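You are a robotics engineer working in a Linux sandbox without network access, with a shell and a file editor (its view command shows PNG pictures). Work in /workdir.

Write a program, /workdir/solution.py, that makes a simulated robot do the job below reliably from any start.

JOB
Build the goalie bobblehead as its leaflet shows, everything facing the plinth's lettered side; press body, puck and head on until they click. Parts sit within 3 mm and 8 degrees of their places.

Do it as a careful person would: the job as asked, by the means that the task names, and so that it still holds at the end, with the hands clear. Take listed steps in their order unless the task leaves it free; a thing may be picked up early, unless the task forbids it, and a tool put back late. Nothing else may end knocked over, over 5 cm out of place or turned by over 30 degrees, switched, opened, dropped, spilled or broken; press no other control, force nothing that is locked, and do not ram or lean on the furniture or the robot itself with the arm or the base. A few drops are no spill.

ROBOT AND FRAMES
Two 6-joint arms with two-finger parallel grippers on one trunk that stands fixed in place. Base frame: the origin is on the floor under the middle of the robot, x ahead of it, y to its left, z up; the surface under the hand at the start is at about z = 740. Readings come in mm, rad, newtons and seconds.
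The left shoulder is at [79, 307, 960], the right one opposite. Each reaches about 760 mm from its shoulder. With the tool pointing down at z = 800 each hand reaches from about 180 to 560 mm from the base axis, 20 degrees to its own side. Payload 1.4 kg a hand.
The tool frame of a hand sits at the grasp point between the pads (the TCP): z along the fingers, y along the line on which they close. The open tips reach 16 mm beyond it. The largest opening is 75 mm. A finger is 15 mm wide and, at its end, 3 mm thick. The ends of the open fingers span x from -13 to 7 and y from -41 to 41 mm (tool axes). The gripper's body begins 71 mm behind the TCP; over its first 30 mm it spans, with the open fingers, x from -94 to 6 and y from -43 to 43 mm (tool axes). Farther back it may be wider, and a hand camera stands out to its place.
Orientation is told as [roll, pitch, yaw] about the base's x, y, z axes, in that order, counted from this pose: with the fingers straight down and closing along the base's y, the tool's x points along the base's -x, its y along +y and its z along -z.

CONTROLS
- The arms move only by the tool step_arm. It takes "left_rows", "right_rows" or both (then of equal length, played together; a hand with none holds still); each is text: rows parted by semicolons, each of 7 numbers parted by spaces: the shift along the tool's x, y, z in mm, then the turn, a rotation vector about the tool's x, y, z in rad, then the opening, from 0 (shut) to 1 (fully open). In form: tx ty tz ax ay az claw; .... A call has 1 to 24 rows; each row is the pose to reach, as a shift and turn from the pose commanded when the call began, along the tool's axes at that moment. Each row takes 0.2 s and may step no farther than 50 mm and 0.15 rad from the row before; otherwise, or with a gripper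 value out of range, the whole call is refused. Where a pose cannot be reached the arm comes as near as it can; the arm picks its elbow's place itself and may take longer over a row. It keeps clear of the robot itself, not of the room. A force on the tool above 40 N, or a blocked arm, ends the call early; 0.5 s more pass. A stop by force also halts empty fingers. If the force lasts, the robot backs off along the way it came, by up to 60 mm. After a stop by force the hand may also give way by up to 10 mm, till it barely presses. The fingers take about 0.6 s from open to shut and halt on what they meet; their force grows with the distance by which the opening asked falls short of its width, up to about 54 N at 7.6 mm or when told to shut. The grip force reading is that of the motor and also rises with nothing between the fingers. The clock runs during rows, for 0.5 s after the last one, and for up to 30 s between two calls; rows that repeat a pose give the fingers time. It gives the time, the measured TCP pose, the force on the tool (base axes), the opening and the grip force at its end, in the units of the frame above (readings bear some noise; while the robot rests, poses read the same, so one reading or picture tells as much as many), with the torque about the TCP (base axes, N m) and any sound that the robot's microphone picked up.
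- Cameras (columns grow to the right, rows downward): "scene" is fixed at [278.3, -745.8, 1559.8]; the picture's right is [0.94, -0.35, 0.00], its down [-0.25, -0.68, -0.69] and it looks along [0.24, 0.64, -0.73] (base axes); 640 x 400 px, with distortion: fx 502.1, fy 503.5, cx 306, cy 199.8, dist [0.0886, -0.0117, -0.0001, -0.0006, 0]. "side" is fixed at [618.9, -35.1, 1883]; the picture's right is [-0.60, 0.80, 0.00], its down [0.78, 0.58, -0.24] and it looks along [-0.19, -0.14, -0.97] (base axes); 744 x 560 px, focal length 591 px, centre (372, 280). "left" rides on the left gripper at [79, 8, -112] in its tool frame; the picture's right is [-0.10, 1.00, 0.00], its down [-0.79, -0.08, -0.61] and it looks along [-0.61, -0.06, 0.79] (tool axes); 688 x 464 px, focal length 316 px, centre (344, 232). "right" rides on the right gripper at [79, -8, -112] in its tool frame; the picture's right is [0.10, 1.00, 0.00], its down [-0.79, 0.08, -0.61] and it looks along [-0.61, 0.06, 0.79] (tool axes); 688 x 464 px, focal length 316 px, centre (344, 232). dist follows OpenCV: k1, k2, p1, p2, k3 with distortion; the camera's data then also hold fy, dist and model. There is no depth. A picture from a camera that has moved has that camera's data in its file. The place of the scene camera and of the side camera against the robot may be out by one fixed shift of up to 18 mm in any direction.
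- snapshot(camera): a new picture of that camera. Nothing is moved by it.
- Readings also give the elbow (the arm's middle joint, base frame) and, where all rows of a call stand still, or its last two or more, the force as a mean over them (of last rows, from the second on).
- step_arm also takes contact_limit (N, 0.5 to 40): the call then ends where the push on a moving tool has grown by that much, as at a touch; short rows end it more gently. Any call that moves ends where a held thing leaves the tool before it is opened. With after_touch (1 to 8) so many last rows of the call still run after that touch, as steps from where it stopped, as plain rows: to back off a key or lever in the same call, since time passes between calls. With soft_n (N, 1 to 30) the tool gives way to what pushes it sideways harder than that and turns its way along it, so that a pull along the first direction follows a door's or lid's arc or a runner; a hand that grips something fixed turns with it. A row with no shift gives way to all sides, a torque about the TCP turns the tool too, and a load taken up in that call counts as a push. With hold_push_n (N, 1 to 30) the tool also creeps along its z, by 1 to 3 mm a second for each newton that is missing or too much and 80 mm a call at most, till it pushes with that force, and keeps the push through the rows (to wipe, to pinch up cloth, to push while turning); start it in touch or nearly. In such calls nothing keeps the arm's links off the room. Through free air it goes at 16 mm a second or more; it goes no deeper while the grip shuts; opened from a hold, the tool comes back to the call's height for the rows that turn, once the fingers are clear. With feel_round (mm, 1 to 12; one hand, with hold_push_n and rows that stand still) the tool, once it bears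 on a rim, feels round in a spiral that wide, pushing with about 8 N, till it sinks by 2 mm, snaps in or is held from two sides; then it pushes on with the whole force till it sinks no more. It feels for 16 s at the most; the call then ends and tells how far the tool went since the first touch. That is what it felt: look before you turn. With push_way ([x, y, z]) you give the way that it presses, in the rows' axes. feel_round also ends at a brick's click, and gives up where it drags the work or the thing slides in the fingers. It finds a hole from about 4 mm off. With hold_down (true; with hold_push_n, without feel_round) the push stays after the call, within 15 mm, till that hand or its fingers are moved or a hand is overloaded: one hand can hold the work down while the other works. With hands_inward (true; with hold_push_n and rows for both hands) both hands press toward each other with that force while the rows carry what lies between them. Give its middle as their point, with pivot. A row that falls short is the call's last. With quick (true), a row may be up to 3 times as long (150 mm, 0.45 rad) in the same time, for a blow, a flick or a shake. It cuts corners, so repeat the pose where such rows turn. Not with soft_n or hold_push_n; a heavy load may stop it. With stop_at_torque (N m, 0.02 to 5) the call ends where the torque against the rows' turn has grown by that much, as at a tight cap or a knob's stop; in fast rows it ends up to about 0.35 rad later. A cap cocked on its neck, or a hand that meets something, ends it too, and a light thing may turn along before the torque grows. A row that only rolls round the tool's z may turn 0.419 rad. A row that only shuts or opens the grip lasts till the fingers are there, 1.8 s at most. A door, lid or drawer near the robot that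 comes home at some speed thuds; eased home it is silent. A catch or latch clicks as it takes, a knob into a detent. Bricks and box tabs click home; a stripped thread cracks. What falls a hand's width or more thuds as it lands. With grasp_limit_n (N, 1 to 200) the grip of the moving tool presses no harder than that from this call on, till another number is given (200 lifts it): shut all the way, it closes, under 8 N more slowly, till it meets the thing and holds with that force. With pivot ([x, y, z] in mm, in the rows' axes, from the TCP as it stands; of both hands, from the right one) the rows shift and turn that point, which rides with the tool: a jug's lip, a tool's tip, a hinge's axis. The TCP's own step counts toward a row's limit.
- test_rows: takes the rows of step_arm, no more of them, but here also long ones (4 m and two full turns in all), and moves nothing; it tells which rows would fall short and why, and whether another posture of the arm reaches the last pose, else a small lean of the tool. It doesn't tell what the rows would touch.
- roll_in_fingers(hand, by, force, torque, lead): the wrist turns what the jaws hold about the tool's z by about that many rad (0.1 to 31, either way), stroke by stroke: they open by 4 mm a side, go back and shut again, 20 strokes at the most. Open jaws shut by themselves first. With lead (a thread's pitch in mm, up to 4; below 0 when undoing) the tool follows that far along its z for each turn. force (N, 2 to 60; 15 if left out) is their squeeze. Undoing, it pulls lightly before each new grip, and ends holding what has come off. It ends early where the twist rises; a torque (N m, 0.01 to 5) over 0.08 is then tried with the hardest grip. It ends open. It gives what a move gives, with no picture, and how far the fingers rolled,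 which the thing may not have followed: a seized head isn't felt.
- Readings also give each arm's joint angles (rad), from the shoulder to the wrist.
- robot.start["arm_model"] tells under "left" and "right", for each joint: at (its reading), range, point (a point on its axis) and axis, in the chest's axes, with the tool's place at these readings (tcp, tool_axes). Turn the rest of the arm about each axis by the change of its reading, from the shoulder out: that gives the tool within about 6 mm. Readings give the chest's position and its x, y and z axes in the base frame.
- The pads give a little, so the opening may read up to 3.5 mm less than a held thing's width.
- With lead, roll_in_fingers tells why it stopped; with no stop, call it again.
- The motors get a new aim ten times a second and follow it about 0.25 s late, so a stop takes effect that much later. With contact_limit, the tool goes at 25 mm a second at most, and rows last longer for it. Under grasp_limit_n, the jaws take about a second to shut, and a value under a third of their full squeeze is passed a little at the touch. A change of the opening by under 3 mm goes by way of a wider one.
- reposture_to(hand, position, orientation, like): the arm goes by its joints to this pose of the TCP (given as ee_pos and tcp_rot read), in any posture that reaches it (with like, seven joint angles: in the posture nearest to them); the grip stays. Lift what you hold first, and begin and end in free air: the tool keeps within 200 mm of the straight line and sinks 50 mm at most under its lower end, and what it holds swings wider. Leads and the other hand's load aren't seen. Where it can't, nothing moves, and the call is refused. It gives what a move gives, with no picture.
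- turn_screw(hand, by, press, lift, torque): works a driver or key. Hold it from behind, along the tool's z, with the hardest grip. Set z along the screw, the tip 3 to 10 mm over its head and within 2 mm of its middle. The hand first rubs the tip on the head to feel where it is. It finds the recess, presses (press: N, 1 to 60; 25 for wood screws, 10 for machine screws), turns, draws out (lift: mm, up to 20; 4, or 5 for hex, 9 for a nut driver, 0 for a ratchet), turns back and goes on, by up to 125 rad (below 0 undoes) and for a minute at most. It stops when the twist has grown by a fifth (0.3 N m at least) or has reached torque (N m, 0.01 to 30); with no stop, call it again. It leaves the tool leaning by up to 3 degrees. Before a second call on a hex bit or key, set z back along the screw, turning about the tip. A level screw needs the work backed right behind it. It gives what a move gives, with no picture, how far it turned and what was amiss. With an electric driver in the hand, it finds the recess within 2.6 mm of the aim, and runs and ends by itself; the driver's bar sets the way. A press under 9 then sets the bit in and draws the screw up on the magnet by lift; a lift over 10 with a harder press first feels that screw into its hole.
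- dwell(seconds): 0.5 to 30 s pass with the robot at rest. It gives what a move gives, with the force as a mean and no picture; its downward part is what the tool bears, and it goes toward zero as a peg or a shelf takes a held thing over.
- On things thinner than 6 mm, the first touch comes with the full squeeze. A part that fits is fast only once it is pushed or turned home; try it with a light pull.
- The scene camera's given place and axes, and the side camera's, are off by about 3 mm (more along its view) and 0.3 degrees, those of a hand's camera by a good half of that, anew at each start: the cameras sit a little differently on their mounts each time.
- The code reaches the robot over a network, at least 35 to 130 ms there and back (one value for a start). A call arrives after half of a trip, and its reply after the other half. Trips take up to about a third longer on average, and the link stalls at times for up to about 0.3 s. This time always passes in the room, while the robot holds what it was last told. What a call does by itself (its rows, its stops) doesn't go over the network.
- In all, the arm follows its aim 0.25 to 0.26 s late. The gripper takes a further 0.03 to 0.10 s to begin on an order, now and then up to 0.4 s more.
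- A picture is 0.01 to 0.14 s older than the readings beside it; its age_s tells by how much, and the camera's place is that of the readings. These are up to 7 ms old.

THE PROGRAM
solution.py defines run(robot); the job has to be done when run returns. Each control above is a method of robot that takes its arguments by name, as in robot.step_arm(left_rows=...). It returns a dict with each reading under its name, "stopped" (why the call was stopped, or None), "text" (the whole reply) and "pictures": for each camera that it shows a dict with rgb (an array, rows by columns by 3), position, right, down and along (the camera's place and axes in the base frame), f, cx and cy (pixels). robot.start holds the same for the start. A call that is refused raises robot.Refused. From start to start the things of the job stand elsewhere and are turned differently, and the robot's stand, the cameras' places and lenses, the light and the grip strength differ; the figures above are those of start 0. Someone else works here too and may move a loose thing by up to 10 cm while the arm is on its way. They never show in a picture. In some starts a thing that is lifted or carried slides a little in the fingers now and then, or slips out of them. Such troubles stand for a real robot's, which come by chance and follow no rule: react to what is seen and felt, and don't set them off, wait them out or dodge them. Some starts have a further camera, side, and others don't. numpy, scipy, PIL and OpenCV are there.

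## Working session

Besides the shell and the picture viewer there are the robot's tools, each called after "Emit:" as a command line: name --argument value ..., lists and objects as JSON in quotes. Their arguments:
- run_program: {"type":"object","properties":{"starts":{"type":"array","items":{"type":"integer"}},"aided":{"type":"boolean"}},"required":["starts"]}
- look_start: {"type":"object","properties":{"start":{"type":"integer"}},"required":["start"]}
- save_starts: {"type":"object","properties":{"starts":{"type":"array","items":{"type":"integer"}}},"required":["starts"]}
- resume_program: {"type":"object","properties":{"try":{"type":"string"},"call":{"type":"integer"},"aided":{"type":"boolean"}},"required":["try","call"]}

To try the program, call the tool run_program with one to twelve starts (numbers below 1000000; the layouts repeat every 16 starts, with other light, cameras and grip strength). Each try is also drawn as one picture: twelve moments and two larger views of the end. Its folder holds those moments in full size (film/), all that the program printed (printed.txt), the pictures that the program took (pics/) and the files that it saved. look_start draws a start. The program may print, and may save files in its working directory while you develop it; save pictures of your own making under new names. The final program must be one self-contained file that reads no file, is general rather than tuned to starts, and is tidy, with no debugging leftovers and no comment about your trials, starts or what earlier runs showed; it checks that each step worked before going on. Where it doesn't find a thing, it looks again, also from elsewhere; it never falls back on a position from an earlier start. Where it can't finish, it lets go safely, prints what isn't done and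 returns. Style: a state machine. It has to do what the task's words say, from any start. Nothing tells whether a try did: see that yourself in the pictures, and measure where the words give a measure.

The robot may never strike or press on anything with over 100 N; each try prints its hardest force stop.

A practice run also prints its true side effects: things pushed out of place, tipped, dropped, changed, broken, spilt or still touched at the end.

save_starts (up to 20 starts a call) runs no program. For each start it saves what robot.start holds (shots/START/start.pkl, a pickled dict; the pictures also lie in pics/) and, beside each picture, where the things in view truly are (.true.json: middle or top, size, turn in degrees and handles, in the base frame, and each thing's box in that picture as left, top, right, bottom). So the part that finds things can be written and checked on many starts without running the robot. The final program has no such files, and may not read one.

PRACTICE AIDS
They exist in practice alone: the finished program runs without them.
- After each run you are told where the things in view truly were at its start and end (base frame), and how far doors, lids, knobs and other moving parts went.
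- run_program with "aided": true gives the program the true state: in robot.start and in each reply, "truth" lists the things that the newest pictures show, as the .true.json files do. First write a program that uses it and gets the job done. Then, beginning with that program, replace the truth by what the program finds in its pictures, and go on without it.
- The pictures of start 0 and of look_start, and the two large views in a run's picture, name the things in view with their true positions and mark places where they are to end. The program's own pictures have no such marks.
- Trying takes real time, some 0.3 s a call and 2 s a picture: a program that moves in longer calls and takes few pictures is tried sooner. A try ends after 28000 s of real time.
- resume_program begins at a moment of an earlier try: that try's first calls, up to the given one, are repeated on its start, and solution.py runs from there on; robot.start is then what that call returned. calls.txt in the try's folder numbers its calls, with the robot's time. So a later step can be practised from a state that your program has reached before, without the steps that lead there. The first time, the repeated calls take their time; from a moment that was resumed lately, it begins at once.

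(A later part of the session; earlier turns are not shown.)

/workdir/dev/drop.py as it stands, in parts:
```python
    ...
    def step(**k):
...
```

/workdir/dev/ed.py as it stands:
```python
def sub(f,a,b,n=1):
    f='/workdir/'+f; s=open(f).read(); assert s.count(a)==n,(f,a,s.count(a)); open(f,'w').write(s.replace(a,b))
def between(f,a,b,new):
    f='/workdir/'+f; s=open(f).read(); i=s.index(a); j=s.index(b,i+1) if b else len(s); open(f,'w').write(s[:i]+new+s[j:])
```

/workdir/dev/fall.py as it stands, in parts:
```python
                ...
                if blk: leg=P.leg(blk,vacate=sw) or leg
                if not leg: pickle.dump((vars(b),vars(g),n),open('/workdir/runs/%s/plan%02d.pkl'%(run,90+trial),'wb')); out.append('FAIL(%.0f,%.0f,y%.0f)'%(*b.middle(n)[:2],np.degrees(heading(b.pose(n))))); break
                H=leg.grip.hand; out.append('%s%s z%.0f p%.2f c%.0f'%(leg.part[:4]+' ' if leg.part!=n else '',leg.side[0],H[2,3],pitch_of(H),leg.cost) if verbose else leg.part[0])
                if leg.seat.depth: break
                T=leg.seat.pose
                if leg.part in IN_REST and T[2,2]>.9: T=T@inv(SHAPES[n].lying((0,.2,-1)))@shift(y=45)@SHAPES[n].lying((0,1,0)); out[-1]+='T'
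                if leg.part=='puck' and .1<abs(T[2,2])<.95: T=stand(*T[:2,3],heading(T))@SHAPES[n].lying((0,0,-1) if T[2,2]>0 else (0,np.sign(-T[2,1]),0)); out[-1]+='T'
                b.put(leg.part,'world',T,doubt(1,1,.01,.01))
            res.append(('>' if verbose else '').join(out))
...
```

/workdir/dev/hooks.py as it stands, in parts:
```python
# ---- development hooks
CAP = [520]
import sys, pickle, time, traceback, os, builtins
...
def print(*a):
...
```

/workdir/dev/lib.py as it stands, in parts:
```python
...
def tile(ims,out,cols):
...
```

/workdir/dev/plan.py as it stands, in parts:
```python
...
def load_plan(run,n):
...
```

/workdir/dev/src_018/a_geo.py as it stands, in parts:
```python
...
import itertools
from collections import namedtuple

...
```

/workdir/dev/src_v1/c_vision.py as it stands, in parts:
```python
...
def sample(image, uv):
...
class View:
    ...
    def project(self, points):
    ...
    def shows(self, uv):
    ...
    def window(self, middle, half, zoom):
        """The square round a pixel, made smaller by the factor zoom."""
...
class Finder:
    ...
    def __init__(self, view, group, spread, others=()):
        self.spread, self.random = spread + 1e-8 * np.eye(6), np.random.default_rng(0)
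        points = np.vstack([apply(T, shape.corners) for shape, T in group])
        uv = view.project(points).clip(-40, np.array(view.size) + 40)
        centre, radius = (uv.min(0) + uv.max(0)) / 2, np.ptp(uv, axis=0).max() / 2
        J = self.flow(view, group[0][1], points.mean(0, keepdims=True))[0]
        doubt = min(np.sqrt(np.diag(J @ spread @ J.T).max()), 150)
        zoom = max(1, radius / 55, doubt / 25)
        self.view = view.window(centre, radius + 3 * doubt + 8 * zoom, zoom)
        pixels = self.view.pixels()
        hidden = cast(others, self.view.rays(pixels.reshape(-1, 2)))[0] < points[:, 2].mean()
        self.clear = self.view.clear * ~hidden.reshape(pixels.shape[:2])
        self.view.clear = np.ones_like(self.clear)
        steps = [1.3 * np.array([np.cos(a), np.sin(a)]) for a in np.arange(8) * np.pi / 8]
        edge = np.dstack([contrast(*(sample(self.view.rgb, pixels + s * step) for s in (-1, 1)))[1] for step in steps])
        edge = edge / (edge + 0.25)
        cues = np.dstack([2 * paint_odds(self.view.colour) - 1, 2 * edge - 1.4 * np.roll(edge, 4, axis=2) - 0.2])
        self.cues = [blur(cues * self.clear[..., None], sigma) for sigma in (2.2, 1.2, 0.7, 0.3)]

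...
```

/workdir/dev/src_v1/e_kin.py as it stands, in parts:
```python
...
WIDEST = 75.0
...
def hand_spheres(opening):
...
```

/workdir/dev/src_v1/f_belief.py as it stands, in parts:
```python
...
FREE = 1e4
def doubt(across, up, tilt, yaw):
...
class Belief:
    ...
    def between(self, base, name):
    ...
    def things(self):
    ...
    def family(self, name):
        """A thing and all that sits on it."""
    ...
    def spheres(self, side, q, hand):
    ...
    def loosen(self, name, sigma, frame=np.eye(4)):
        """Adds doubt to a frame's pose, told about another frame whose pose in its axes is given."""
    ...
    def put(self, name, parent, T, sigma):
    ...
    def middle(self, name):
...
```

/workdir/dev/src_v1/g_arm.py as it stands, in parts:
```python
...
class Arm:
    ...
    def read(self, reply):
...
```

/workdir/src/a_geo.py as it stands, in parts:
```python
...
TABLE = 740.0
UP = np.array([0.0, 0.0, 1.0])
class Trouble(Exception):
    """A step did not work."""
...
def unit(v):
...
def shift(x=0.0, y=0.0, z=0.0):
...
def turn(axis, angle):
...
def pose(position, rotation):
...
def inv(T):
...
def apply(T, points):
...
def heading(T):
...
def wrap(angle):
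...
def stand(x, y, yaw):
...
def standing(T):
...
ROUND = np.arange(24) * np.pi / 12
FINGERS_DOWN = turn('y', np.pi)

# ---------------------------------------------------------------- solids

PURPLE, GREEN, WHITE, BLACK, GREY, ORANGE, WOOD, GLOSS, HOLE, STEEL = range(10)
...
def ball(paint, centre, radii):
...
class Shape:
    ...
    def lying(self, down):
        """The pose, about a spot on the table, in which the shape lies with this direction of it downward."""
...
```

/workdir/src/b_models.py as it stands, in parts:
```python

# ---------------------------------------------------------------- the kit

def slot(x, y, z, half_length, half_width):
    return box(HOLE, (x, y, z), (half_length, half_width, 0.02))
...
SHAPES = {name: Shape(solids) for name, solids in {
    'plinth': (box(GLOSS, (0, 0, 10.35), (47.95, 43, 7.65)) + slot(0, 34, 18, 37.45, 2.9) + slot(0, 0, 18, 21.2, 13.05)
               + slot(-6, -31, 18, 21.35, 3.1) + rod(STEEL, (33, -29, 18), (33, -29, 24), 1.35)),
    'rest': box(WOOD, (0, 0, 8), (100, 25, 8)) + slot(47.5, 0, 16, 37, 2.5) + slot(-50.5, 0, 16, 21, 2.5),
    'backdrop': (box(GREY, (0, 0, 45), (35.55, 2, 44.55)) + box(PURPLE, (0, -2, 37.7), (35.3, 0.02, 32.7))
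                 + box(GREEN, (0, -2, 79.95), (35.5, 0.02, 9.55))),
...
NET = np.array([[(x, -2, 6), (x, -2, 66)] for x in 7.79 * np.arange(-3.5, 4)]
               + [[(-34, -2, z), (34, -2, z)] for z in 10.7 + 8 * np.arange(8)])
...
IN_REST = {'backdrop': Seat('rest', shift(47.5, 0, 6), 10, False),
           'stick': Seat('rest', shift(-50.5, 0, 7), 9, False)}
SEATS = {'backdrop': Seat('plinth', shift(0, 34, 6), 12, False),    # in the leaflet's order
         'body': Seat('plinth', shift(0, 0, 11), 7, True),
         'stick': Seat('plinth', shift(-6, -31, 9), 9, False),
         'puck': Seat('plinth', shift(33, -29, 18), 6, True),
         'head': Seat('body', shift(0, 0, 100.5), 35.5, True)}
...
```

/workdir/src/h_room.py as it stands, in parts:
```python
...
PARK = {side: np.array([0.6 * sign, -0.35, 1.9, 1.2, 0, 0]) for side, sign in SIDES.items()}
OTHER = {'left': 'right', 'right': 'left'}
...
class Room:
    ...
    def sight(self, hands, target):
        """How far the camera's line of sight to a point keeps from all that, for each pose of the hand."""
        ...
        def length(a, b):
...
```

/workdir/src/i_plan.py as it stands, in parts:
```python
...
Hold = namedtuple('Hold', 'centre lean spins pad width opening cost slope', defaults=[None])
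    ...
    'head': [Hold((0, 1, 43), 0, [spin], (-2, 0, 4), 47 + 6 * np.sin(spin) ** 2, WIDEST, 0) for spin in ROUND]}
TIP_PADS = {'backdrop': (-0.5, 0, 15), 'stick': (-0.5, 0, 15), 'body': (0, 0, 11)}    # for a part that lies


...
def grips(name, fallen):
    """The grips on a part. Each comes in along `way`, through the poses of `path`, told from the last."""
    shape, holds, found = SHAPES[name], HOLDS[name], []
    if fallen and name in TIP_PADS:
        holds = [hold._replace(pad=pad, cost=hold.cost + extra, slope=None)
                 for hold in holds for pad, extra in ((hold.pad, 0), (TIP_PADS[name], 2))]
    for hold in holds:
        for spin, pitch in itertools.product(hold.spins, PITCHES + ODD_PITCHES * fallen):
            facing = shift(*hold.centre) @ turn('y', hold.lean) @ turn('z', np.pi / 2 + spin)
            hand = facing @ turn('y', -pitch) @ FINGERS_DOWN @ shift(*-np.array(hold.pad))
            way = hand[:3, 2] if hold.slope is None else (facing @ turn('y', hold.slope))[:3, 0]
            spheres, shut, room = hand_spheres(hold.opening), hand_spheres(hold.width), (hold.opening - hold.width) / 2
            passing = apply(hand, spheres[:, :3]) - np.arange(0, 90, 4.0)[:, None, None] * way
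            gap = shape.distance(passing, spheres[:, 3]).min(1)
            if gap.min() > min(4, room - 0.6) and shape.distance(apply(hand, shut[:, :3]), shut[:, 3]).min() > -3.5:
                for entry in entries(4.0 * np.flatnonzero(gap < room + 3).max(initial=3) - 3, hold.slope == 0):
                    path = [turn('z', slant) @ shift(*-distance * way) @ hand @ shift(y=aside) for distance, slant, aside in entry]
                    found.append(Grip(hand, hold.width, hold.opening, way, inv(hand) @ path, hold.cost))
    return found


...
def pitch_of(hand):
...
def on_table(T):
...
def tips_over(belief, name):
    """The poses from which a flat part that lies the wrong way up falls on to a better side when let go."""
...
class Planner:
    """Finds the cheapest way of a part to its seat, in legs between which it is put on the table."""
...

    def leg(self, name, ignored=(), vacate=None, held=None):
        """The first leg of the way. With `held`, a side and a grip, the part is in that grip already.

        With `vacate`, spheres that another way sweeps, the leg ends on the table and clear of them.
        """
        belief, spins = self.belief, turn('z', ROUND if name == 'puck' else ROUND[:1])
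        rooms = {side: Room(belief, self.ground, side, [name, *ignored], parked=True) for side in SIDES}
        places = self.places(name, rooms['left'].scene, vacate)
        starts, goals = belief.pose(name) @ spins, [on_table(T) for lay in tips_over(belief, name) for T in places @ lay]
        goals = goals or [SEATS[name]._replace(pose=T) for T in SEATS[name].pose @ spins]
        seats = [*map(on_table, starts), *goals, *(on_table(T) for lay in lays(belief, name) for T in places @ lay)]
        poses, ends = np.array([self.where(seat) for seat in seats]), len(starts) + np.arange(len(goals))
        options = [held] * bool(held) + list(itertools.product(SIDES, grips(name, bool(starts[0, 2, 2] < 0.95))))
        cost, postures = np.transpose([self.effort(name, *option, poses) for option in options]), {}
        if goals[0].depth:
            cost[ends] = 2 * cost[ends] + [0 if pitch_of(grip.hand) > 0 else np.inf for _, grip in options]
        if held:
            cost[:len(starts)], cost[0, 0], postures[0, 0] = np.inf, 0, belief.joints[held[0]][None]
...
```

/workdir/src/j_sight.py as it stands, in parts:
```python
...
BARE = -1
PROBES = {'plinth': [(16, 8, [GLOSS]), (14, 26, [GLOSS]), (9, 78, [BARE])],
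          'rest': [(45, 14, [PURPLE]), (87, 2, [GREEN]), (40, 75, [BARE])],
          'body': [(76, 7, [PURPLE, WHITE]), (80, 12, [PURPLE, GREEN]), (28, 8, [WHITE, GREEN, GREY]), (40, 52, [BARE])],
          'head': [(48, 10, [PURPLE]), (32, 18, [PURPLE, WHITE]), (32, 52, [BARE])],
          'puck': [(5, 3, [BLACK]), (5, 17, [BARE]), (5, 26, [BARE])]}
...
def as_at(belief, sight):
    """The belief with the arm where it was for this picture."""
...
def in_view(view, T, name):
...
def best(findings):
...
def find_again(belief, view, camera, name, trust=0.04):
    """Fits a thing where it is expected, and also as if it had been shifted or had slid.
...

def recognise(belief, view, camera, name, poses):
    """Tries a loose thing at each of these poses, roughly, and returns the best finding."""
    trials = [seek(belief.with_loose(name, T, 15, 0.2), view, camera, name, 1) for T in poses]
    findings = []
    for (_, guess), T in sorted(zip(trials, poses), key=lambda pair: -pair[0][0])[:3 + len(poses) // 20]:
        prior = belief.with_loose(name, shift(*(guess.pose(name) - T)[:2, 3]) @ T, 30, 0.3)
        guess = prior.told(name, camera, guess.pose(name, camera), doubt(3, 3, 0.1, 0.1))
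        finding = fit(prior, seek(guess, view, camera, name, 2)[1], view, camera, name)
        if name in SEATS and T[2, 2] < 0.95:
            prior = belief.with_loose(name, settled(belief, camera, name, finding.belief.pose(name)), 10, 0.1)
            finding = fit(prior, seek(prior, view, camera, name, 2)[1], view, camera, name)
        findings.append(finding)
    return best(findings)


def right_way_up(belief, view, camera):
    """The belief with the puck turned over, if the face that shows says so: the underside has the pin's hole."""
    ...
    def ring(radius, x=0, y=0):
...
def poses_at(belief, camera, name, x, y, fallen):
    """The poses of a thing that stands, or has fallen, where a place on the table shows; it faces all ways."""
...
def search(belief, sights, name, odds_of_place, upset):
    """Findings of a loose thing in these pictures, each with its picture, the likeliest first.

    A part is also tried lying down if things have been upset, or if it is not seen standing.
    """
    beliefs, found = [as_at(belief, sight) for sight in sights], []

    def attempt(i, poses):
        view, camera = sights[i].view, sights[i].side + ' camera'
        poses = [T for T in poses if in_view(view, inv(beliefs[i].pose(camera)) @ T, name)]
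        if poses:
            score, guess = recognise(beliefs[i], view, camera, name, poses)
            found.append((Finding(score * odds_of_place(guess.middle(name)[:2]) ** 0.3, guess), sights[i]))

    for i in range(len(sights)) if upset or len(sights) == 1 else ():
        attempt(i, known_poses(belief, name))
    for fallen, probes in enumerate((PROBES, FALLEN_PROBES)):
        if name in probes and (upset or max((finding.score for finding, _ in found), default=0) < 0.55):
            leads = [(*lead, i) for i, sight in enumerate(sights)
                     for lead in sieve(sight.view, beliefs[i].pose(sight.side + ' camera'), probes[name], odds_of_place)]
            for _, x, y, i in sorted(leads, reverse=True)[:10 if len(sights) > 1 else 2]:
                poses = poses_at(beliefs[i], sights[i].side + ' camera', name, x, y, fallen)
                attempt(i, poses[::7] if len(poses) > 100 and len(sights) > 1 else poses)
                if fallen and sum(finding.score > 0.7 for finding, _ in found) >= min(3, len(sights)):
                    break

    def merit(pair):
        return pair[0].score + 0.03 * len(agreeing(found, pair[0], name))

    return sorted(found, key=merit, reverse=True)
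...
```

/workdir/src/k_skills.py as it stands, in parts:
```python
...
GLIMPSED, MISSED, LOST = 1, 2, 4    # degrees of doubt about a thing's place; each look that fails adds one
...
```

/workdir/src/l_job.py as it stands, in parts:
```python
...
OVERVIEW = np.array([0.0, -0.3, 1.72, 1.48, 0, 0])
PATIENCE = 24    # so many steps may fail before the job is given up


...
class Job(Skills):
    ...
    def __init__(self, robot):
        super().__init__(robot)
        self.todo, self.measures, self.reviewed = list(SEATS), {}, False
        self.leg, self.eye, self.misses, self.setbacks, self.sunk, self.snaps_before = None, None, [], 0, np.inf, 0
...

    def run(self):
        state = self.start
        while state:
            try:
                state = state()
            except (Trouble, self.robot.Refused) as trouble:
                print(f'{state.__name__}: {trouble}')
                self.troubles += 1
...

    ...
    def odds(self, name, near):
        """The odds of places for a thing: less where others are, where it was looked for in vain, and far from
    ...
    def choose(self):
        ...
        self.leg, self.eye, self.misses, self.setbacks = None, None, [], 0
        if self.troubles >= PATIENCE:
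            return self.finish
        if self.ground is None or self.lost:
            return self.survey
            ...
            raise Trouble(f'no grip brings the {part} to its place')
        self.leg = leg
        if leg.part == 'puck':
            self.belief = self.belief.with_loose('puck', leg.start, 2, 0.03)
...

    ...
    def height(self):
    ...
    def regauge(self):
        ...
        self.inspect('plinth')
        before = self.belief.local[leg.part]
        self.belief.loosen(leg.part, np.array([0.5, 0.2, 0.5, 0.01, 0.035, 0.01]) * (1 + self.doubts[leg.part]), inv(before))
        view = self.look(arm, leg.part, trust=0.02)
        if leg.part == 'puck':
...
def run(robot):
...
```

```bash
cd /workdir; cat > /tmp/e.py <<'E'
exec(open('/workdir/dev/ed.py').read())
sub('src/j_sight.py','''def recognise(belief, view, camera, name, poses):''','''def back_shows_print(view, T):
    """Whether a backdrop in this pose before the camera would turn its plain back to it where purple shows."""
    face = view.project(apply(T, np.linspace(NET[:, 0], NET[:, 1], 24)))
    return inv(T)[1, 3] > 0 and sample(view.odds[..., PURPLE], face).mean() > 0.2


def recognise(belief, view, camera, name, poses):''')
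sub('src/j_sight.py','''        findings.append(finding)
    return best(findings)


def right_way_up''','''        if name == 'backdrop' and back_shows_print(view, finding.belief.pose(name, camera)):
            finding = finding._replace(score=finding.score / 2)
        findings.append(finding)
    return best(findings)


def right_way_up''')
sub('src/i_plan.py','''    def leg(self, name, ignored=(), vacate=None, held=None):
        """The first leg of the way. With `held`, a side and a grip, the part is in that grip already.

        With `vacate`, spheres that another way sweeps, the leg ends on the table and clear of them.
        """''','''    def leg(self, name, ignored=(), vacate=None, held=None, anyhow=False):
        """The first leg of the way. With `held`, a side and a grip, the part is in that grip already.

        With `vacate`, spheres that another way sweeps, the leg ends on the table and clear of them.
        With `anyhow`, it just takes the part, as it lies, to where it is easier to get at.
        """''')
sub('src/i_plan.py','''        starts, goals = belief.pose(name) @ spins, [on_table(T) for lay in tips_over(belief, name) for T in places @ lay]
''','''        drops = [shift(z=8) @ SHAPES[name].lying(-belief.pose(name)[2, :3])] if anyhow else tips_over(belief, name)
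        starts, goals = belief.pose(name) @ spins, [on_table(T) for lay in drops for T in places @ lay]
''')
sub('src/l_job.py','''        if not leg:
            self.ground, self.troubles = None, self.troubles + 3
            raise Trouble(f'no grip brings the {part} to its place')
''','''        if not leg:
            self.troubles += 2
            leg = planner.leg(part, anyhow=True)
        if not leg:
            self.ground = None
            raise Trouble(f'no grip brings the {part} to its place')
''')
sub('dev/fall.py',"                if not leg: pickle","                if not leg: leg=P.leg(n,anyhow=True); out.append('*')\n                if not leg: pickle")
sub('dev/fall.py',"                if leg.part in IN_REST and T[2,2]>.9","                if T[2,3]>0 and apply(T,SHAPES[leg.part].skin)[:,2].min()>TABLE+6: T=shift(z=-8)@T\n                if leg.part in IN_REST and T[2,2]>.9")
E
python3 /tmp/e.py; cat > /tmp/t.py <<'E'
exec(open('/workdir/dev/plan.py').read())
b,g,name=load_plan('028_start13',8); P=Planner(b,g,[]); t=time.time(); leg=P.leg(name,anyhow=True); print(time.time()-t,leg.side,leg.cost,leg.seat.pose, pitch_of(leg.grip.hand))
T=leg.seat.pose; b.put(name,'world',stand(*b.middle(name)[:2]*0+apply(T,SHAPES[name].middle)[:2],heading(T))@SHAPES[name].lying((0,1,0)),doubt(1,1,.01,.01)); leg=Planner(b,g,[]).leg(name); print(leg.side,leg.cost,leg.seat.base)
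E
python3 /tmp/t.py; ls runs | grep start10; python3 dev/fall.py $(ls runs | grep start10 | tail -1) body 3 v
```

```text
1.9844715595245361 right 17.8792798372379 [[   0.53   -0.23    0.81  323.38]
 [  -0.85   -0.14    0.51 -143.06]
 [  -0.     -0.96   -0.27  774.63]
 [   0.      0.      0.      1.  ]] 2.3
right 47.41932938143977 plinth
017_start10
018_start10
026_start10
body (0, 1, 0) 13s r z69 p-1.25 c37>r z67 p1.10 c19 | r z63 p1.85 c35>r z67 p1.10 c19 | r z69 p-1.25 c35>r z67 p1.10 c19
body (0, -1, -0.25) 7s l z72 p-0.65 c29>r z70 p0.55 c12 | l z62 p2.00 c40>l z67 p1.10 c27>r z70 p0.55 c12 | r z62 p2.00 c39>l z67 p1.10 c27>r z70 p0.55 c12
body (1, 0.3, -0.2) 4s *>FAIL(535,-67,y-67) | r z81 p-0.50 c31>r z70 p0.55 c12 | r z77 p1.10 c30>r z70 p0.55 c12
body (-1, 0.3, -0.2) 4s *>FAIL(539,-191,y-19) | r z81 p-0.50 c31>r z70 p0.55 c12 | l z81 p-0.50 c31>r z70 p0.55 c12
body (1, -0.6, -0.3) 5s l z83 p0.85 c34>r z70 p0.55 c12 | l z81 p1.20 c35>r z70 p0.55 c12 | r z77 p1.10 c30>r z70 p0.55 c12
body (-1, -0.6, -0.3) 5s r z77 p1.10 c30>r z70 p0.55 c12 | r z77 p1.10 c30>r z70 p0.55 c12 | l z84 p1.28 c34>r z70 p0.55 c12
```

```bash
cd /workdir; grep -n "anyhow" src/*.py | head; python3 dev/plan.py 026_start10 90; python3 - <<'E'
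exec(open('/workdir/dev/plan.py').read())
b,g,name=load_plan('026_start10',90)
for n in b.things(): print(n,b.middle(n).round(),round(np.degrees(heading(b.pose(n)))))
G=grips('body',True); print(len(G)); 
from collections import Counter
print(Counter((g.width,round(float(g.cost),1)) for g in G))
E
```

```text
src/i_plan.py:141:    def leg(self, name, ignored=(), vacate=None, held=None, anyhow=False):
src/i_plan.py:145:        With `anyhow`, it just takes the part, as it lies, to where it is easier to get at.
src/i_plan.py:150:        drops = [shift(z=8) @ SHAPES[name].lying(-belief.pose(name)[2, :3])] if anyhow else tips_over(belief, name)
src/l_job.py:169:            leg = planner.leg(part, anyhow=True)
body [ 557.56 -254.84  762.2 ] [-0.94  0.28 -0.19] -19.481341421915243
0 reachable
plinth [ 455. -200.  753.] -90
rest [ 503. -459.  770.] -51
backdrop [ 489. -200.  791.] -90
body [ 539. -191.  776.] -19
stick [ 441. -383.  753.] -51
puck [ 371. -153.  745.] 17
head [ 339. -258.  773.] -147
337
Counter({(58.6, 2.0): 72, (58.6, 0.0): 66, (52, 5.0): 65, (52, 3.0): 62, (27, 5.0): 37, (27, 3.0): 35})
```

```bash
cd /workdir; cat > /tmp/e.py <<'E'
exec(open('/workdir/dev/ed.py').read())
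sub('src/i_plan.py','''TIP_PADS = {'backdrop': (-0.5, 0, 15), 'stick': (-0.5, 0, 15), 'body': (0, 0, 11)}    # for a part that lies
''','''
# For a part that has fallen: spots at the very tips of the pads, and a hold on the body's shins.
TIP_PADS = {'backdrop': (-0.5, 0, 15), 'stick': (-0.5, 0, 15), 'body': (0, 0, 11)}
FALLEN_HOLDS = {'body': [Hold((0, -1, 32), 0, (np.pi / 2, -np.pi / 2), (-2, 0, 6), 18, 45, 5)]}
''')
sub('src/i_plan.py','''                 for hold in holds for pad, extra in ((hold.pad, 0), (TIP_PADS[name], 2))]
''','''                 for hold in holds for pad, extra in ((hold.pad, 0), (TIP_PADS[name], 2))] + FALLEN_HOLDS.get(name, [])
''')
E
python3 /tmp/e.py; python3 dev/plan.py 026_start10 90; python3 dev/fall.py 026_start10 body 4 v
```

```text
body [ 557.56 -254.84  762.2 ] [-0.94  0.28 -0.19] -19.481341421915243
0 reachable
body (0, 1, 0) 17s r z69 p-1.25 c37>r z67 p1.10 c19 | r z63 p1.85 c35>r z67 p1.10 c19 | r z69 p-1.25 c35>r z67 p1.10 c19 | r z68 p-1.40 c35>r z67 p1.10 c19
body (0, -1, -0.25) 10s l z62 p2.00 c40>l z67 p1.10 c27>r z70 p0.55 c12 | r z62 p2.00 c39>l z67 p1.10 c27>r z70 p0.55 c12 | r z72 p-0.65 c28>r z70 p0.55 c12 | r z66 p1.20 c39>r z86 p0.25 c18
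body (1, 0.3, -0.2) 9s r z72 p1.55 c46>l z76 p1.20 c30>r z70 p0.55 c12 | r z81 p-0.50 c31>r z70 p0.55 c12 | l z75 p1.28 c33>r z70 p0.55 c12 | r z80 p-0.65 c33>r z70 p0.55 c12
body (-1, 0.3, -0.2) 12s l z28 p2.00 c48>r z77 p1.10 c30>r z70 p0.55 c12 | *>FAIL(609,-47,y109) | r z72 p1.55 c46>r z77 p1.10 c30>r z70 p0.55 c12 | r z74 p1.42 c50>r z77 p1.10 c30>r z70 p0.55 c12
body (1, -0.6, -0.3) 7s r z77 p1.10 c30>r z70 p0.55 c12 | l z76 p1.20 c30>r z70 p0.55 c12 | r z77 p1.10 c30>r z70 p0.55 c12 | l z81 p-0.35 c30>r z70 p0.55 c12
body (-1, -0.6, -0.3) 10s r z77 p1.10 c30>r z70 p0.55 c12 | l z75 p1.28 c47>r z86 p0.25 c17 | r z81 p-0.35 c30>r z70 p0.55 c12 | l z84 p1.28 c35>r z70 p0.55 c12
```

```bash
cd /workdir; cat src/f_belief.py src/g_arm.py; awk 'length>120 {print FILENAME": "FNR": "length}' src/*.py | wc -l; python3 -m pyflakes --version 2>&1 | head -1; python3 -m pycodestyle --version 2>&1 | head -1
```

```text
# ---------------------------------------------------------------- what is believed to be where

SIDES = {'left': 1, 'right': -1}
FREE = 1e4


def doubt(across, up, tilt, yaw):
    return np.array([across, across, up, tilt, tilt, yaw])


class Belief:
    """A Kalman filter over a tree of frames: foot, arm, hand and camera of each side, and the things.

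    A frame's six unknowns are a small motion in its own axes; an arm's are the errors of its joints.
    The hand's frame holds what those errors do not explain, which fades as the arm moves on.
    """
    JOINT_DOUBT = np.array([0.02, 0.015, 0.015, 0.03, 0.035, 0.035])
    HAND_DOUBT = doubt(1.0, 1.0, 0.005, 0.005)

    def __init__(self, arms):
        names = [side + end for side in SIDES for end in (' foot', ' arm', '', ' camera')] + list(SHAPES)
        self.block = {name: slice(6 * i, 6 * i + 6) for i, name in enumerate(names)}
        self.P, self.total = np.zeros((6 * len(names),) * 2), np.zeros(6 * len(names))
        self.joints, self.errors, self.parent, self.local, self.axes = {}, {}, {}, {}, {}
        for side, sign in SIDES.items():
            mount = shift(79.2, 7.8 * sign, -112.3) @ turn('z', np.pi / 2 + 0.0972 * sign) @ turn('x', -0.6592)
            self.put(side + ' foot', 'world', arms[side].foot @ turn('y', -0.012), doubt(4, 1.5, 0.012, 0))
            self.put(side + ' arm', side + ' foot', np.eye(4), self.JOINT_DOUBT)
            self.put(side, side + ' arm', np.eye(4), self.HAND_DOUBT)
            self.put(side + ' camera', side, mount, doubt(1.3, 2.2, 0.004, 0.004))
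            self.joints[side], self.errors[side] = arms[side].q, np.array([0, 0.005, 0.003, 0.02, 0, 0])
            self.bend(side)

    def bend(self, side):
        q = self.joints[side] + self.errors[side]
        self.local[side + ' arm'], self.axes[side + ' arm'] = LINKAGE.forward(q), LINKAGE.jacobian(q)

    def locate(self, name):
        """A frame's pose in the world, and how it moves in its own axes with each unknown."""
        if name == 'world':
            return np.eye(4), np.zeros((6, len(self.P)))
        T, above = self.locate(self.parent[name])
        motion = adjoint(inv(self.local[name])) @ above
        motion[:, self.block[name]] = self.axes.get(name, np.eye(6))
        return T @ self.local[name], motion

    def between(self, base, name):
        (A, a), (B, b) = self.locate(base), self.locate(name)
        return inv(A) @ B, b - adjoint(inv(B) @ A) @ a

    def pose(self, name, base='world'):
        return self.between(base, name)[0]

    def spread(self, name, base):
        motion = self.between(base, name)[1]
        return motion @ self.P @ motion.T

    def scene(self, base, names):
        return [(SHAPES[name], self.pose(name, base)) for name in names]

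    def things(self):
        return [name for name in SHAPES if name in self.parent]

    def root(self, name):
        return self.root(self.parent[name]) if self.parent[name] in SHAPES else name

    def family(self, name):
        """A thing and all that sits on it."""
        return [name] + [member for other in self.things() if self.parent[other] == name for member in self.family(other)]

    def posture(self, side, hand):
        """The joint readings at which a hand truly has these poses."""
        q = LINKAGE.inverse(inv(self.local[side + ' foot']) @ hand @ inv(self.local[side]))
        return q - self.errors[side] - LINKAGE.sag(q)

    def spheres(self, side, q, hand):
        centres, radii = LINKAGE.spheres(q + self.errors[side] + LINKAGE.sag(q), hand)
        return apply(self.local[side + ' foot'], centres), radii

    def loosen(self, name, sigma, frame=np.eye(4)):
        """Adds doubt to a frame's pose, told about another frame whose pose in its axes is given."""
        spread = adjoint(frame) * sigma
        spread[5] *= name != 'puck'    # it is round
        self.P[self.block[name], self.block[name]] += spread @ spread.T

    def put(self, name, parent, T, sigma):
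        self.parent[name], self.local[name] = parent, T
        self.P[self.block[name]] = self.P[:, self.block[name]] = 0
        self.loosen(name, sigma)

    def jolt(self, name, across, yaw):
        """Adds doubt to where a loose thing is; one that does not stand on the table may also be propped up."""
        T = self.pose(name)
        propped = not standing(T)
        self.loosen(name, doubt(across, 3 * propped, 0.6 * min(yaw, 0.3) * propped, yaw), inv(T) @ shift(*self.middle(name)))

    def with_loose(self, name, T, across, yaw):
        other = self.moved()
        other.put(name, 'world', T, 0)
        other.jolt(name, across, yaw)
        return other

    def forget(self, name):
        self.parent.pop(name, None)

    def middle(self, name):
        return apply(self.pose(name), MARKS[name])

    def attach(self, name, parent):
        change = np.eye(len(self.P))
        self.local[name], change[self.block[name]] = self.between(parent, name)
        self.parent[name], self.P = parent, change @ self.P @ change.T

    def arm_moved(self, side, joints):
        keep = np.exp(-np.abs(joints - self.joints[side]).sum() / 1.5 - 0.01)
        self.joints[side], self.local[side] = joints, twist(keep * untwist(self.local[side]))
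        self.P[self.block[side]] *= keep
        self.P[:, self.block[side]] *= keep
        self.loosen(side, self.HAND_DOUBT * np.sqrt(1 - keep ** 2))
        self.bend(side)

    def moved(self, x=0.0, P=None):
        """A copy, with the unknowns changed by x."""
        other, x = copy.copy(self), x + np.zeros(len(self.P))
        other.P, other.total = (self.P if P is None else P).copy(), self.total + x
        other.parent, other.joints, other.axes = dict(self.parent), dict(self.joints), {}
        other.errors = {side: q + x[self.block[side + ' arm']] for side, q in self.errors.items()}
        other.local = {name: T @ twist(x[self.block[name]]) for name, T in self.local.items()}
        for side in SIDES:
            other.bend(side)
        return other

    def weigh(self, A, weight, miss):
        """The most likely unknowns x and their covariance, given that A x should come to miss."""
        P = np.linalg.solve(np.eye(len(self.P)) + self.P @ (A.T * weight) @ A, self.P)
        return P @ (A.T * weight) @ miss, (P + P.T) / 2

    def told(self, name, base, T, sigma, frame=np.eye(4)):
        """The belief after learning a frame's pose against another, to sigma along the axes of `frame`."""
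        now, A = self.between(base, name)
        into = adjoint(inv(frame))
        return self.moved(*self.weigh(into @ A, 1 / np.square(sigma), into @ untwist(inv(now) @ T)))

    def fitted(self, view, camera, outlines, guess, sigmas):
        """The belief after laying outlines on a picture's edges, and the share of them that lies on one."""
        x, P, share = guess.total - self.total, self.P, 0.0
        for sigma in sigmas:
            trial, rows = self.moved(x), []
            for name, edges in outlines(trial).items():
                if len(edges.uv) > 8:
                    T, motion = trial.between(camera, name)
                    miss, merit = match(view, edges, sigma)
                    A = pixel_jacobian(view, T, edges.points, edges.normal) @ motion
                    rows.append((A, miss + A @ x, merit * 70 / max(len(miss), 40), merit))
            if not rows:
                break
            A, miss, weight, merit = map(np.concatenate, zip(*rows))
            for _ in range(4):
                x, P = self.weigh(A, weight / (1 + ((miss - A @ x) / (0.5 * sigma)) ** 2), miss)
            share = np.mean((np.abs(miss - A @ x) < 0.8) & (merit > 0.1))
        return self.moved(x, P), share


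# ---------------------------------------------------------------- driving an arm

class Arm:
    """Drives one arm. Its joints are soft and stick, so a command leads each moving joint by its lag."""
    LAG = np.array([0.007, 0.024, 0.013, 0.018, 0.015, 0.015])
    PLAY = np.array([3.3, 1.6, 0.2, 0.5, 1.1, 1.4]) / 1000
    YIELD = np.array([13, 13.2, 13.3, 72, 82, 62]) / 1e6    # rad for each N mm

    def __init__(self, robot, side):
        model, chest = robot.start['arm_model'][side], np.array(robot.start['chest position'], float)
        self.robot, self.side, self.opening = robot, side, WIDEST
        self.foot = shift(*(chest + np.array(model['point'][0]) * [1, 1, 0]))
        self.command = LINKAGE.inverse(inv(self.foot) @ pose(chest + model['tcp'], np.transpose(model['tool_axes'])))
        self.q, self.play, self.lag = self.command, np.zeros(6), np.array([-self.LAG, self.LAG])
        self.snaps, self.pops, self.listener, self.pair = 0, 0, lambda: None, [self]
        self.read(robot.start)

    def read(self, reply):
        roll, pitch, yaw = reply[self.side + '_tcp_rot']
        tool = shift(*reply[self.side + '_ee_pos']) @ turn('z', yaw) @ turn('y', pitch) @ turn('x', roll) @ FINGERS_DOWN
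        before, self.q = self.q, LINKAGE.inverse(inv(self.foot) @ tool)
        self.reply, self.width = reply, reply[self.side + '_width']
        far = np.abs(self.q - before) > 0.03
        self.play = np.where(far, self.q - self.command, self.play + before - self.q).clip(-self.PLAY, self.PLAY)
        self.listener()

    @property
    def joints(self):
        """The readings, less the gears' play and with the give under the hand's weight."""
        return self.q + self.play + LINKAGE.sag(self.q)

    def send(self, commands, **options):
        """Plays joint commands, one to a row; a step that is too long for a row is split."""
        path = [self.command]
        for q in commands:
            step = untwist(inv(LINKAGE.forward(path[-1])) @ LINKAGE.forward(q))
            rows = int(max(np.linalg.norm(step[:3]) / 42, np.linalg.norm(step[3:]) / 0.13)) + 1
            path += list(np.linspace(path[-1], q, rows + 1)[1:])
        for i in range(1, len(path), 24):
            steps = inv(LINKAGE.forward(self.command)) @ LINKAGE.forward(path[i:i + 24])
            rows = ';'.join(' '.join(f'{v:.5f}' for v in (*untwist(T), self.opening / WIDEST)) for T in steps)
            reply = self.robot.step_arm(**{self.side + '_rows': rows}, **options)
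            self.command = path[i:i + 24][-1]
            self.snaps += reply['text'].count('snap')
            self.pops += reply['text'].count('pop')
            for arm in self.pair:    # an arm creeps while it rests
                arm.read(reply)
            if reply['stopped']:
                for arm in self.pair:
                    arm.regain()
                raise Trouble(f'the {self.side} arm was stopped: {reply["stopped"]}')

    def regain(self):
        """After a stop the commanded poses of both arms are unknown; this sets one to where it stands."""
        self.command = self.q
        position, orientation = (self.reply[self.side + key] for key in ('_ee_pos', '_tcp_rot'))
        with contextlib.suppress(self.robot.Refused):
            self.read(self.robot.reposture_to(hand=self.side, position=position, orientation=orientation))

    def drive(self, rows, lead, slack=20):
        """Passes through postures, a row each, and learns the lags from where the joints come to rest."""
        commands, start = [], self.q
        for a, b in zip([start, *rows], rows):
            lead = np.clip(lead + 10 * (b - a), *self.lag)
            commands.append(b + lead)
        self.send(commands + commands[-1:] * 2)
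        short = rows[-1] - self.q
        gap = (LINKAGE.forward(rows[-1]) - LINKAGE.forward(self.q))[:3, 3]
        if np.linalg.norm(gap - UP * np.clip(gap[2], 0, 18)) > slack:    # a load may pull the hand down
            self.relax()
            raise Trouble(f'the {self.side} hand is held up')
        stuck = np.abs(self.q - start) < 0.0004
        for lag, sign in zip(self.lag, (-1, 1)):
            lag += np.where(lead == lag, 0.6 * short + 0.002 * sign * stuck, 0).clip(-0.02, 0.02)
            lag[:] = sign * np.clip(sign * lag, 0.1 * self.LAG, 2.2 * self.LAG)

    def follow(self, way, pace):
        """Goes along a line of postures, easing in and out, at up to `pace` mm a row."""
        way = np.array([self.q, *way])
        T = LINKAGE.forward(way)
        turns = Rotation.from_matrix((inv(T[:-1]) @ T[1:])[:, :3, :3]).magnitude()
        gone = np.r_[0, np.cumsum(np.maximum(np.linalg.norm(np.diff(T[:, :3, 3], axis=0), axis=1), 300 * turns))]
        t = np.linspace(0, 1, int(1.7 * gone[-1] / pace) + 3)[1:]
        t = gone[-1] * (t - 0.7 * np.sin(2 * np.pi * t) / (2 * np.pi))
        rows = np.transpose([np.interp(t, gone, q) for q in way.T])
        self.drive(rows, np.clip(self.command - self.q, *self.lag) / 2, 9 + pace / 2)

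    def nudge(self, step):
        """Turns some joints a little; the others are unloaded, so that their friction holds them."""
        self.drive([self.q + step], np.select([step < 0, step > 0], list(self.lag), self.lag.mean(0)))

    def relax(self):
        neutral = self.q + self.lag.mean(0)
        self.send([(self.command + neutral) / 2, neutral, neutral])

    def fingers(self, opening):
        if opening != self.opening:
            self.opening = opening
            self.send([self.q + self.lag.mean(0)] * 4)
21
python3.13: No module named pyflakes
python3.13: No module named pycodestyle
```

```bash
cd /workdir; awk 'length>120 {print FILENAME":"FNR": "$0}' src/*.py; grep -n "FREE\|Counter\|wrap(" src/*.py
```

```text
src/a_geo.py:133:         cube, curved = np.array(list(itertools.product((-1.0, 0, 1), repeat=3))), np.arange(3) < self.round[:, None, None]
src/a_geo.py:199:         T = pose((0, 0, 0), Rotation.align_vectors([-UP, (1, 0, 0)], [unit(np.array(down, float)), (1, 0.01, 0)], [1e3, 1])[0].as_matrix())
src/b_models.py:20:                    + ball(WHITE, (5.8 * s, -14, 69.8), (1.8, 0.3, 2.3)) + ball(WHITE, (2.2 * s, -14, 73.2), (1.8, 0.3, 2.3)))
src/c_vision.py:21:     [(-55, 1, -35), (-94, 1, -44), (-94, 1, -70), (3, 1, -70), (3, 27, -70), (3, 27, -58), (3, 1, -58), (-55, 20, -50)]])
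src/c_vision.py:240:             z = np.r_[z[order], self.random.choice(z[order], draws // 3) + self.random.normal(size=(draws // 3, 6)) @ jitter.T]
src/f_belief.py:71:         return [name] + [member for other in self.things() if self.parent[other] == name for member in self.family(other)]
src/f_belief.py:97:         self.loosen(name, doubt(across, 3 * propped, 0.6 * min(yaw, 0.3) * propped, yaw), inv(T) @ shift(*self.middle(name)))
src/h_room.py:23:         score += ndimage.maximum_filter(straight * (np.abs(step.sum(2)) / (np.abs(step).sum(2) + 1e-6)).max(-1) ** 4, (3, 5))
src/h_room.py:53:         self.free = self.CELL * ndimage.distance_transform_edt(self.CELL * np.arange(self.CELLS[2]) > self.height[..., None])
src/h_room.py:89:         centres, radii = belief.spheres(OTHER[side], (PARK if parked else belief.joints)[OTHER[side]], hand_spheres(WIDEST))
src/h_room.py:140:             return length(a, b) * np.mean(1 + np.maximum(0, 35 - gap) ** 2 / 60 + risk) + 1e5 * max(0, least - gap.min())
src/h_room.py:152:                 best, way = total, [*np.linspace(start, a, 8)[1:], *np.linspace(a, b, 16)[1:], *np.linspace(b, goal, 8)[1:]]
src/i_plan.py:62:                     path = [turn('z', slant) @ shift(*-distance * way) @ hand @ shift(y=aside) for distance, slant, aside in entry]
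src/i_plan.py:173:                 swept = [belief.spheres(options[k][0], postures[i, k], hand_spheres(options[k][1].opening)) for i, k in path]
src/i_plan.py:174:                 swept = np.vstack([np.c_[centres.reshape(-1, 3), np.tile(radii, len(centres))] for centres, radii in swept])
src/j_sight.py:9:           'body': [(76, 7, [PURPLE, WHITE]), (80, 12, [PURPLE, GREEN]), (28, 8, [WHITE, GREEN, GREY]), (40, 52, [BARE])],
src/j_sight.py:108:         if in_view(sight.view, there.pose(name, camera), name) and find_again(there, sight.view, camera, name).score > 0.5:
src/j_sight.py:155:     middle = min(ring(0.7, x, y).mean() for x, y in itertools.product((-1, 0, 1), repeat=2)) / np.percentile(ring(5), 25)
src/j_sight.py:201:                      for lead in sieve(sight.view, beliefs[i].pose(sight.side + ' camera'), probes[name], odds_of_place)]
src/l_job.py:203:         if 4 < np.linalg.norm(miss) < 16 and grip.way @ grip.hand[:3, :3] @ miss < 9:    # else a fingertip is against it
src/l_job.py:443:         self.belief.loosen(leg.part, np.array([0.5, 0.2, 0.5, 0.01, 0.035, 0.01]) * (1 + self.doubts[leg.part]), inv(before))
src/a_geo.py:12:from collections import Counter, namedtuple
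src/a_geo.py:84:def wrap(angle):
src/f_belief.py:6:FREE = 1e4
src/k_skills.py:17:        self.doubts = Counter(dict.fromkeys(PROBES, LOST))
src/l_job.py:118:            self.belief.put(name, 'world', stand(FREE, 0, 0), 0)
```

```bash
cd /workdir; cp -r src dev/src_v2; cat > /tmp/e.py <<'E'
exec(open('/workdir/dev/ed.py').read())
sub('src/a_geo.py','from collections import Counter, namedtuple','from collections import namedtuple')
sub('src/a_geo.py','''def wrap(angle):
    return (angle + np.pi) % (2 * np.pi) - np.pi


''','')
sub('src/a_geo.py','''FINGERS_DOWN = turn('y', np.pi)

# ----''','''FINGERS_DOWN = turn('y', np.pi)


# ----''')
sub('src/a_geo.py','''        cube, curved = np.array(list(itertools.product((-1.0, 0, 1), repeat=3))), np.arange(3) < self.round[:, None, None]
''','''        cube = np.array(list(itertools.product((-1.0, 0, 1), repeat=3)))
        curved = np.arange(3) < self.round[:, None, None]
''')
sub('src/a_geo.py','''        T = pose((0, 0, 0), Rotation.align_vectors([-UP, (1, 0, 0)], [unit(np.array(down, float)), (1, 0.01, 0)], [1e3, 1])[0].as_matrix())
''','''        rotation, _ = Rotation.align_vectors([-UP, (1, 0, 0)], [unit(np.array(down, float)), (1, 0.01, 0)], [1e3, 1])
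        T = pose((0, 0, 0), rotation.as_matrix())
''')
sub('src/b_models.py','''                   + ball(WHITE, (5.8 * s, -14, 69.8), (1.8, 0.3, 2.3)) + ball(WHITE, (2.2 * s, -14, 73.2), (1.8, 0.3, 2.3)))
''','''                   + ball(WHITE, (5.8 * s, -14, 69.8), (1.8, 0.3, 2.3))
                   + ball(WHITE, (2.2 * s, -14, 73.2), (1.8, 0.3, 2.3)))
''')
sub('src/c_vision.py','''    [(-55, 1, -35), (-94, 1, -44), (-94, 1, -70), (3, 1, -70), (3, 27, -70), (3, 27, -58), (3, 1, -58), (-55, 20, -50)]])
''','''    [(-55, 1, -35), (-94, 1, -44), (-94, 1, -70), (3, 1, -70),
     (3, 27, -70), (3, 27, -58), (3, 1, -58), (-55, 20, -50)]])
''')
sub('src/c_vision.py','''            z = np.r_[z[order], self.random.choice(z[order], draws // 3) + self.random.normal(size=(draws // 3, 6)) @ jitter.T]
''','''            drawn = self.random.choice(z[order], draws // 3)
            z = np.r_[z[order], drawn + self.random.normal(size=drawn.shape) @ jitter.T]
''')
sub('src/c_vision.py','''        doubt = min(np.sqrt(np.diag(J @ spread @ J.T).max()), 150)
        zoom = max(1, radius / 55, doubt / 25)
        self.view = view.window(centre, radius + 3 * doubt + 8 * zoom, zoom)
''','''        scatter = min(np.sqrt(np.diag(J @ spread @ J.T).max()), 150)
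        zoom = max(1, radius / 55, scatter / 25)
        self.view = view.window(centre, radius + 3 * scatter + 8 * zoom, zoom)
''')
sub('src/f_belief.py','FREE = 1e4\n','')
sub('src/l_job.py',"stand(FREE, 0, 0), 0)","stand(*OFF_TABLE, 0), 0)")
sub('src/l_job.py',"PATIENCE = 24    # so many steps may fail before the job is given up\n","""OFF_TABLE = (1e4, 0)    # where the rest is kept, with its parts, till it has been found
PATIENCE = 24    # so many steps may fail before the job is given up
MOST_LEGS = 45    # and so often may a part be taken up
""")
sub('src/f_belief.py','''        return [name] + [member for other in self.things() if self.parent[other] == name for member in self.family(other)]
''','''        riders = [other for other in self.things() if self.parent[other] == name]
        return [name] + [member for rider in riders for member in self.family(rider)]
''')
sub('src/f_belief.py','''        propped = not standing(T)
        self.loosen(name, doubt(across, 3 * propped, 0.6 * min(yaw, 0.3) * propped, yaw), inv(T) @ shift(*self.middle(name)))
''','''        up, tilt = (0, 0) if standing(T) else (3, 0.6 * min(yaw, 0.3))
        self.loosen(name, doubt(across, up, tilt, yaw), inv(T) @ shift(*self.middle(name)))
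''')
sub('src/f_belief.py','if self.parent[name] in SHAPES else name','if self.parent.get(name) in SHAPES else name')
sub('src/h_room.py','''        score += ndimage.maximum_filter(straight * (np.abs(step.sum(2)) / (np.abs(step).sum(2) + 1e-6)).max(-1) ** 4, (3, 5))
''','''        steady = (np.abs(step.sum(2)) / (np.abs(step).sum(2) + 1e-6)).max(-1)
        score += ndimage.maximum_filter(straight * steady ** 4, (3, 5))
''')
sub('src/h_room.py','''        self.free = self.CELL * ndimage.distance_transform_edt(self.CELL * np.arange(self.CELLS[2]) > self.height[..., None])
''','''        air = self.CELL * np.arange(self.CELLS[2]) > self.height[..., None]
        self.free = self.CELL * ndimage.distance_transform_edt(air)
''')
sub('src/h_room.py','''        centres, radii = belief.spheres(OTHER[side], (PARK if parked else belief.joints)[OTHER[side]], hand_spheres(WIDEST))
''','''        postures = PARK if parked else belief.joints
        centres, radii = belief.spheres(OTHER[side], postures[OTHER[side]], hand_spheres(WIDEST))
''')
sub('src/h_room.py','''            return length(a, b) * np.mean(1 + np.maximum(0, 35 - gap) ** 2 / 60 + risk) + 1e5 * max(0, least - gap.min())
''','''            risk += np.maximum(0, 35 - gap) ** 2 / 60
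            return length(a, b) * np.mean(1 + risk) + 1e5 * max(0, least - gap.min())
''')
sub('src/h_room.py','''                best, way = total, [*np.linspace(start, a, 8)[1:], *np.linspace(a, b, 16)[1:], *np.linspace(b, goal, 8)[1:]]
''','''                best = total
                way = [*np.linspace(start, a, 8)[1:], *np.linspace(a, b, 16)[1:], *np.linspace(b, goal, 8)[1:]]
''')
sub('src/i_plan.py','''                    path = [turn('z', slant) @ shift(*-distance * way) @ hand @ shift(y=aside) for distance, slant, aside in entry]
''','''                    path = [turn('z', slant) @ shift(*-distance * way) @ hand @ shift(y=aside)
                            for distance, slant, aside in entry]
''')
sub('src/i_plan.py','''                swept = [belief.spheres(options[k][0], postures[i, k], hand_spheres(options[k][1].opening)) for i, k in path]
                swept = np.vstack([np.c_[centres.reshape(-1, 3), np.tile(radii, len(centres))] for centres, radii in swept])
''','''                swept = np.vstack([self.swept(*options[pair[1]], postures[pair]) for pair in path])
''')
sub('src/i_plan.py','''    def leg(self, name, ignored''','''    def swept(self, side, grip, postures):
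        """The spheres that an arm fills in these postures."""
        centres, radii = self.belief.spheres(side, postures, hand_spheres(grip.opening))
        return np.c_[centres.reshape(-1, 3), np.tile(radii, len(centres))]

    def leg(self, name, ignored''')
sub('src/j_sight.py','''(28, 8, [WHITE, GREEN, GREY]), (40, 52, [BARE])],''','''(28, 8, [WHITE, GREEN, GREY]),
                   (40, 52, [BARE])],''')
sub('src/j_sight.py','''        if in_view(sight.view, there.pose(name, camera), name) and find_again(there, sight.view, camera, name).score > 0.5:
''','''        if (in_view(sight.view, there.pose(name, camera), name)
                and find_again(there, sight.view, camera, name).score > 0.5):
''')
sub('src/j_sight.py','''    middle = min(ring(0.7, x, y).mean() for x, y in itertools.product((-1, 0, 1), repeat=2)) / np.percentile(ring(5), 25)
    if facing > 0.2 and middle < 0.6 or facing < -0.2 and middle > 0.9:
''','''    darkest = min(ring(0.7, x, y).mean() for x, y in itertools.product((-1, 0, 1), repeat=2))
    middle = darkest / np.percentile(ring(5), 25)
    if (facing > 0.2 and middle < 0.6) or (facing < -0.2 and middle > 0.9):
''')
sub('src/j_sight.py','''    beliefs, found = [as_at(belief, sight) for sight in sights], []

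    def attempt(i, poses):
        view, camera = sights[i].view, sights[i].side + ' camera'
        poses = [T for T in poses if in_view(view, inv(beliefs[i].pose(camera)) @ T, name)]
        if poses:
            score, guess = recognise(beliefs[i], view, camera, name, poses)
''','''    beliefs, found = [as_at(belief, sight) for sight in sights], []
    cameras = [sight.side + ' camera' for sight in sights]

    def attempt(i, poses):
        poses = [T for T in poses if in_view(sights[i].view, inv(beliefs[i].pose(cameras[i])) @ T, name)]
        if poses:
            score, guess = recognise(beliefs[i], sights[i].view, cameras[i], name, poses)
''')
sub('src/j_sight.py',"beliefs[i].pose(sight.side + ' camera'), probes[name]","beliefs[i].pose(cameras[i]), probes[name]")
sub('src/j_sight.py',"poses_at(beliefs[i], sights[i].side + ' camera', name","poses_at(beliefs[i], cameras[i], name")
sub('src/l_job.py','''        if 4 < np.linalg.norm(miss) < 16 and grip.way @ grip.hand[:3, :3] @ miss < 9:    # else a fingertip is against it
''','''        tip_against_part = grip.way @ grip.hand[:3, :3] @ miss >= 9
        if 4 < np.linalg.norm(miss) < 16 and not tip_against_part:
''')
sub('src/l_job.py','''        before = self.belief.local[leg.part]
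        self.belief.loosen(leg.part, np.array([0.5, 0.2, 0.5, 0.01, 0.035, 0.01]) * (1 + self.doubts[leg.part]), inv(before))
''','''        before, slip = self.belief.local[leg.part], np.array([0.5, 0.2, 0.5, 0.01, 0.035, 0.01])
        self.belief.loosen(leg.part, slip * (1 + self.doubts[leg.part]), inv(before))
''')
sub('src/k_skills.py',"Counter(dict.fromkeys(PROBES, LOST))","{name: 0 if name in IN_REST else LOST for name in SHAPES}")
between('src/l_job.py',"        self.todo, self.measures, self.reviewed = list(SEATS)","    def run(self):",'''        self.todo = list(SEATS)
        self.measures = {}    # for each part that is on, how well it was seen to sit
        self.reviewed = False
        self.legs = self.troubles = 0
        self.failures = []    # grips that went wrong
        self.refuted = []    # places where a thing was looked for in vain
        self.upset = False    # whether a part may have fallen
        self.first_ground, self.last_places = None, {}

        # The leg under way: whose camera watches it, where the part has missed its seat and how deep it has sunk.
        self.leg, self.eye, self.misses, self.sunk = None, None, [], np.inf
        self.setbacks = self.snaps_before = 0

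''')
sub('src/l_job.py','''            except (Trouble, self.robot.Refused) as trouble:
''','''            except (Trouble, self.robot.Refused, ValueError) as trouble:    # the last comes from a degenerate fit
''')
sub('src/l_job.py','''        if self.troubles >= PATIENCE:
            return self.finish
        if self.ground is None''','''        if self.troubles >= PATIENCE or self.legs >= MOST_LEGS:
            return self.finish
        if self.ground is None''')
sub('src/l_job.py','''        self.leg = leg
        if leg.part == 'puck':''','''        self.leg, self.legs = leg, self.legs + 1
        if leg.part == 'puck':''')
sub('src/b_models.py','''

# ---------------------------------------------------------------- the kit''','''

# ---------------------------------------------------------------- the kit''')
E
python3 /tmp/e.py; head -c 200 src/c_vision.py | cat -A | head -4; tail -c 100 src/a_geo.py | cat -A | tail -3;  awk 'length>120 {print FILENAME":"FNR": "$0}' src/*.py; grep -n "wrap(" dev/*.py | head -3
```

```text
$
# ---------------------------------------------------------------- pictures$
$
# Each paint is a blend of two Gaussians: mean and spread of warmth, purpleness and log brightness,$
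        return gap - radii$
$
$
dev/drop.py:18:def _wrap(name, kind, lo, hi):
dev/drop.py:29:_wrap('grasp', 'lift', .4, .8); _wrap('carry', 'carry', .25, .8)
dev/far.py:12:    print(run[4:],'%.0fs'%(time.time()-t0),' | '.join('%s %s %.0fmm %.0fd'%(n[:2],o,np.linalg.norm((b.pose(n)-W[n])[:2,3]),np.degrees(wrap(heading(b.pose(n))-heading(W[n])))*(n!='puck')) for n,o in zip(PROBES,out)),flush=True)
```

```bash
cd /workdir; cp dev/src_v2/a_geo.py /dev/null; cat >> dev/lib2.py <<'E'
def wrap(a): return (a+np.pi)%(2*np.pi)-np.pi
E
sed -i 's/^CAP = \[520\]/CAP = [750]/' dev/hooks.py; ./build.sh hooks; df -h . | tail -1; du -sh runs; python3 dev/dry.py 028_start9 2>&1 | tail -3
```

```text
2297 solution.py
/dev/vda        252G  9.9G   72G  13% /
8.3G	runs
9 5s back:r z52 p0.55 c12|body:r z70 p0.55 c12|stic:r z81 p0.40 c17|puck:r z20 p0.70 c22|head:r z45 p0.55 c12
```

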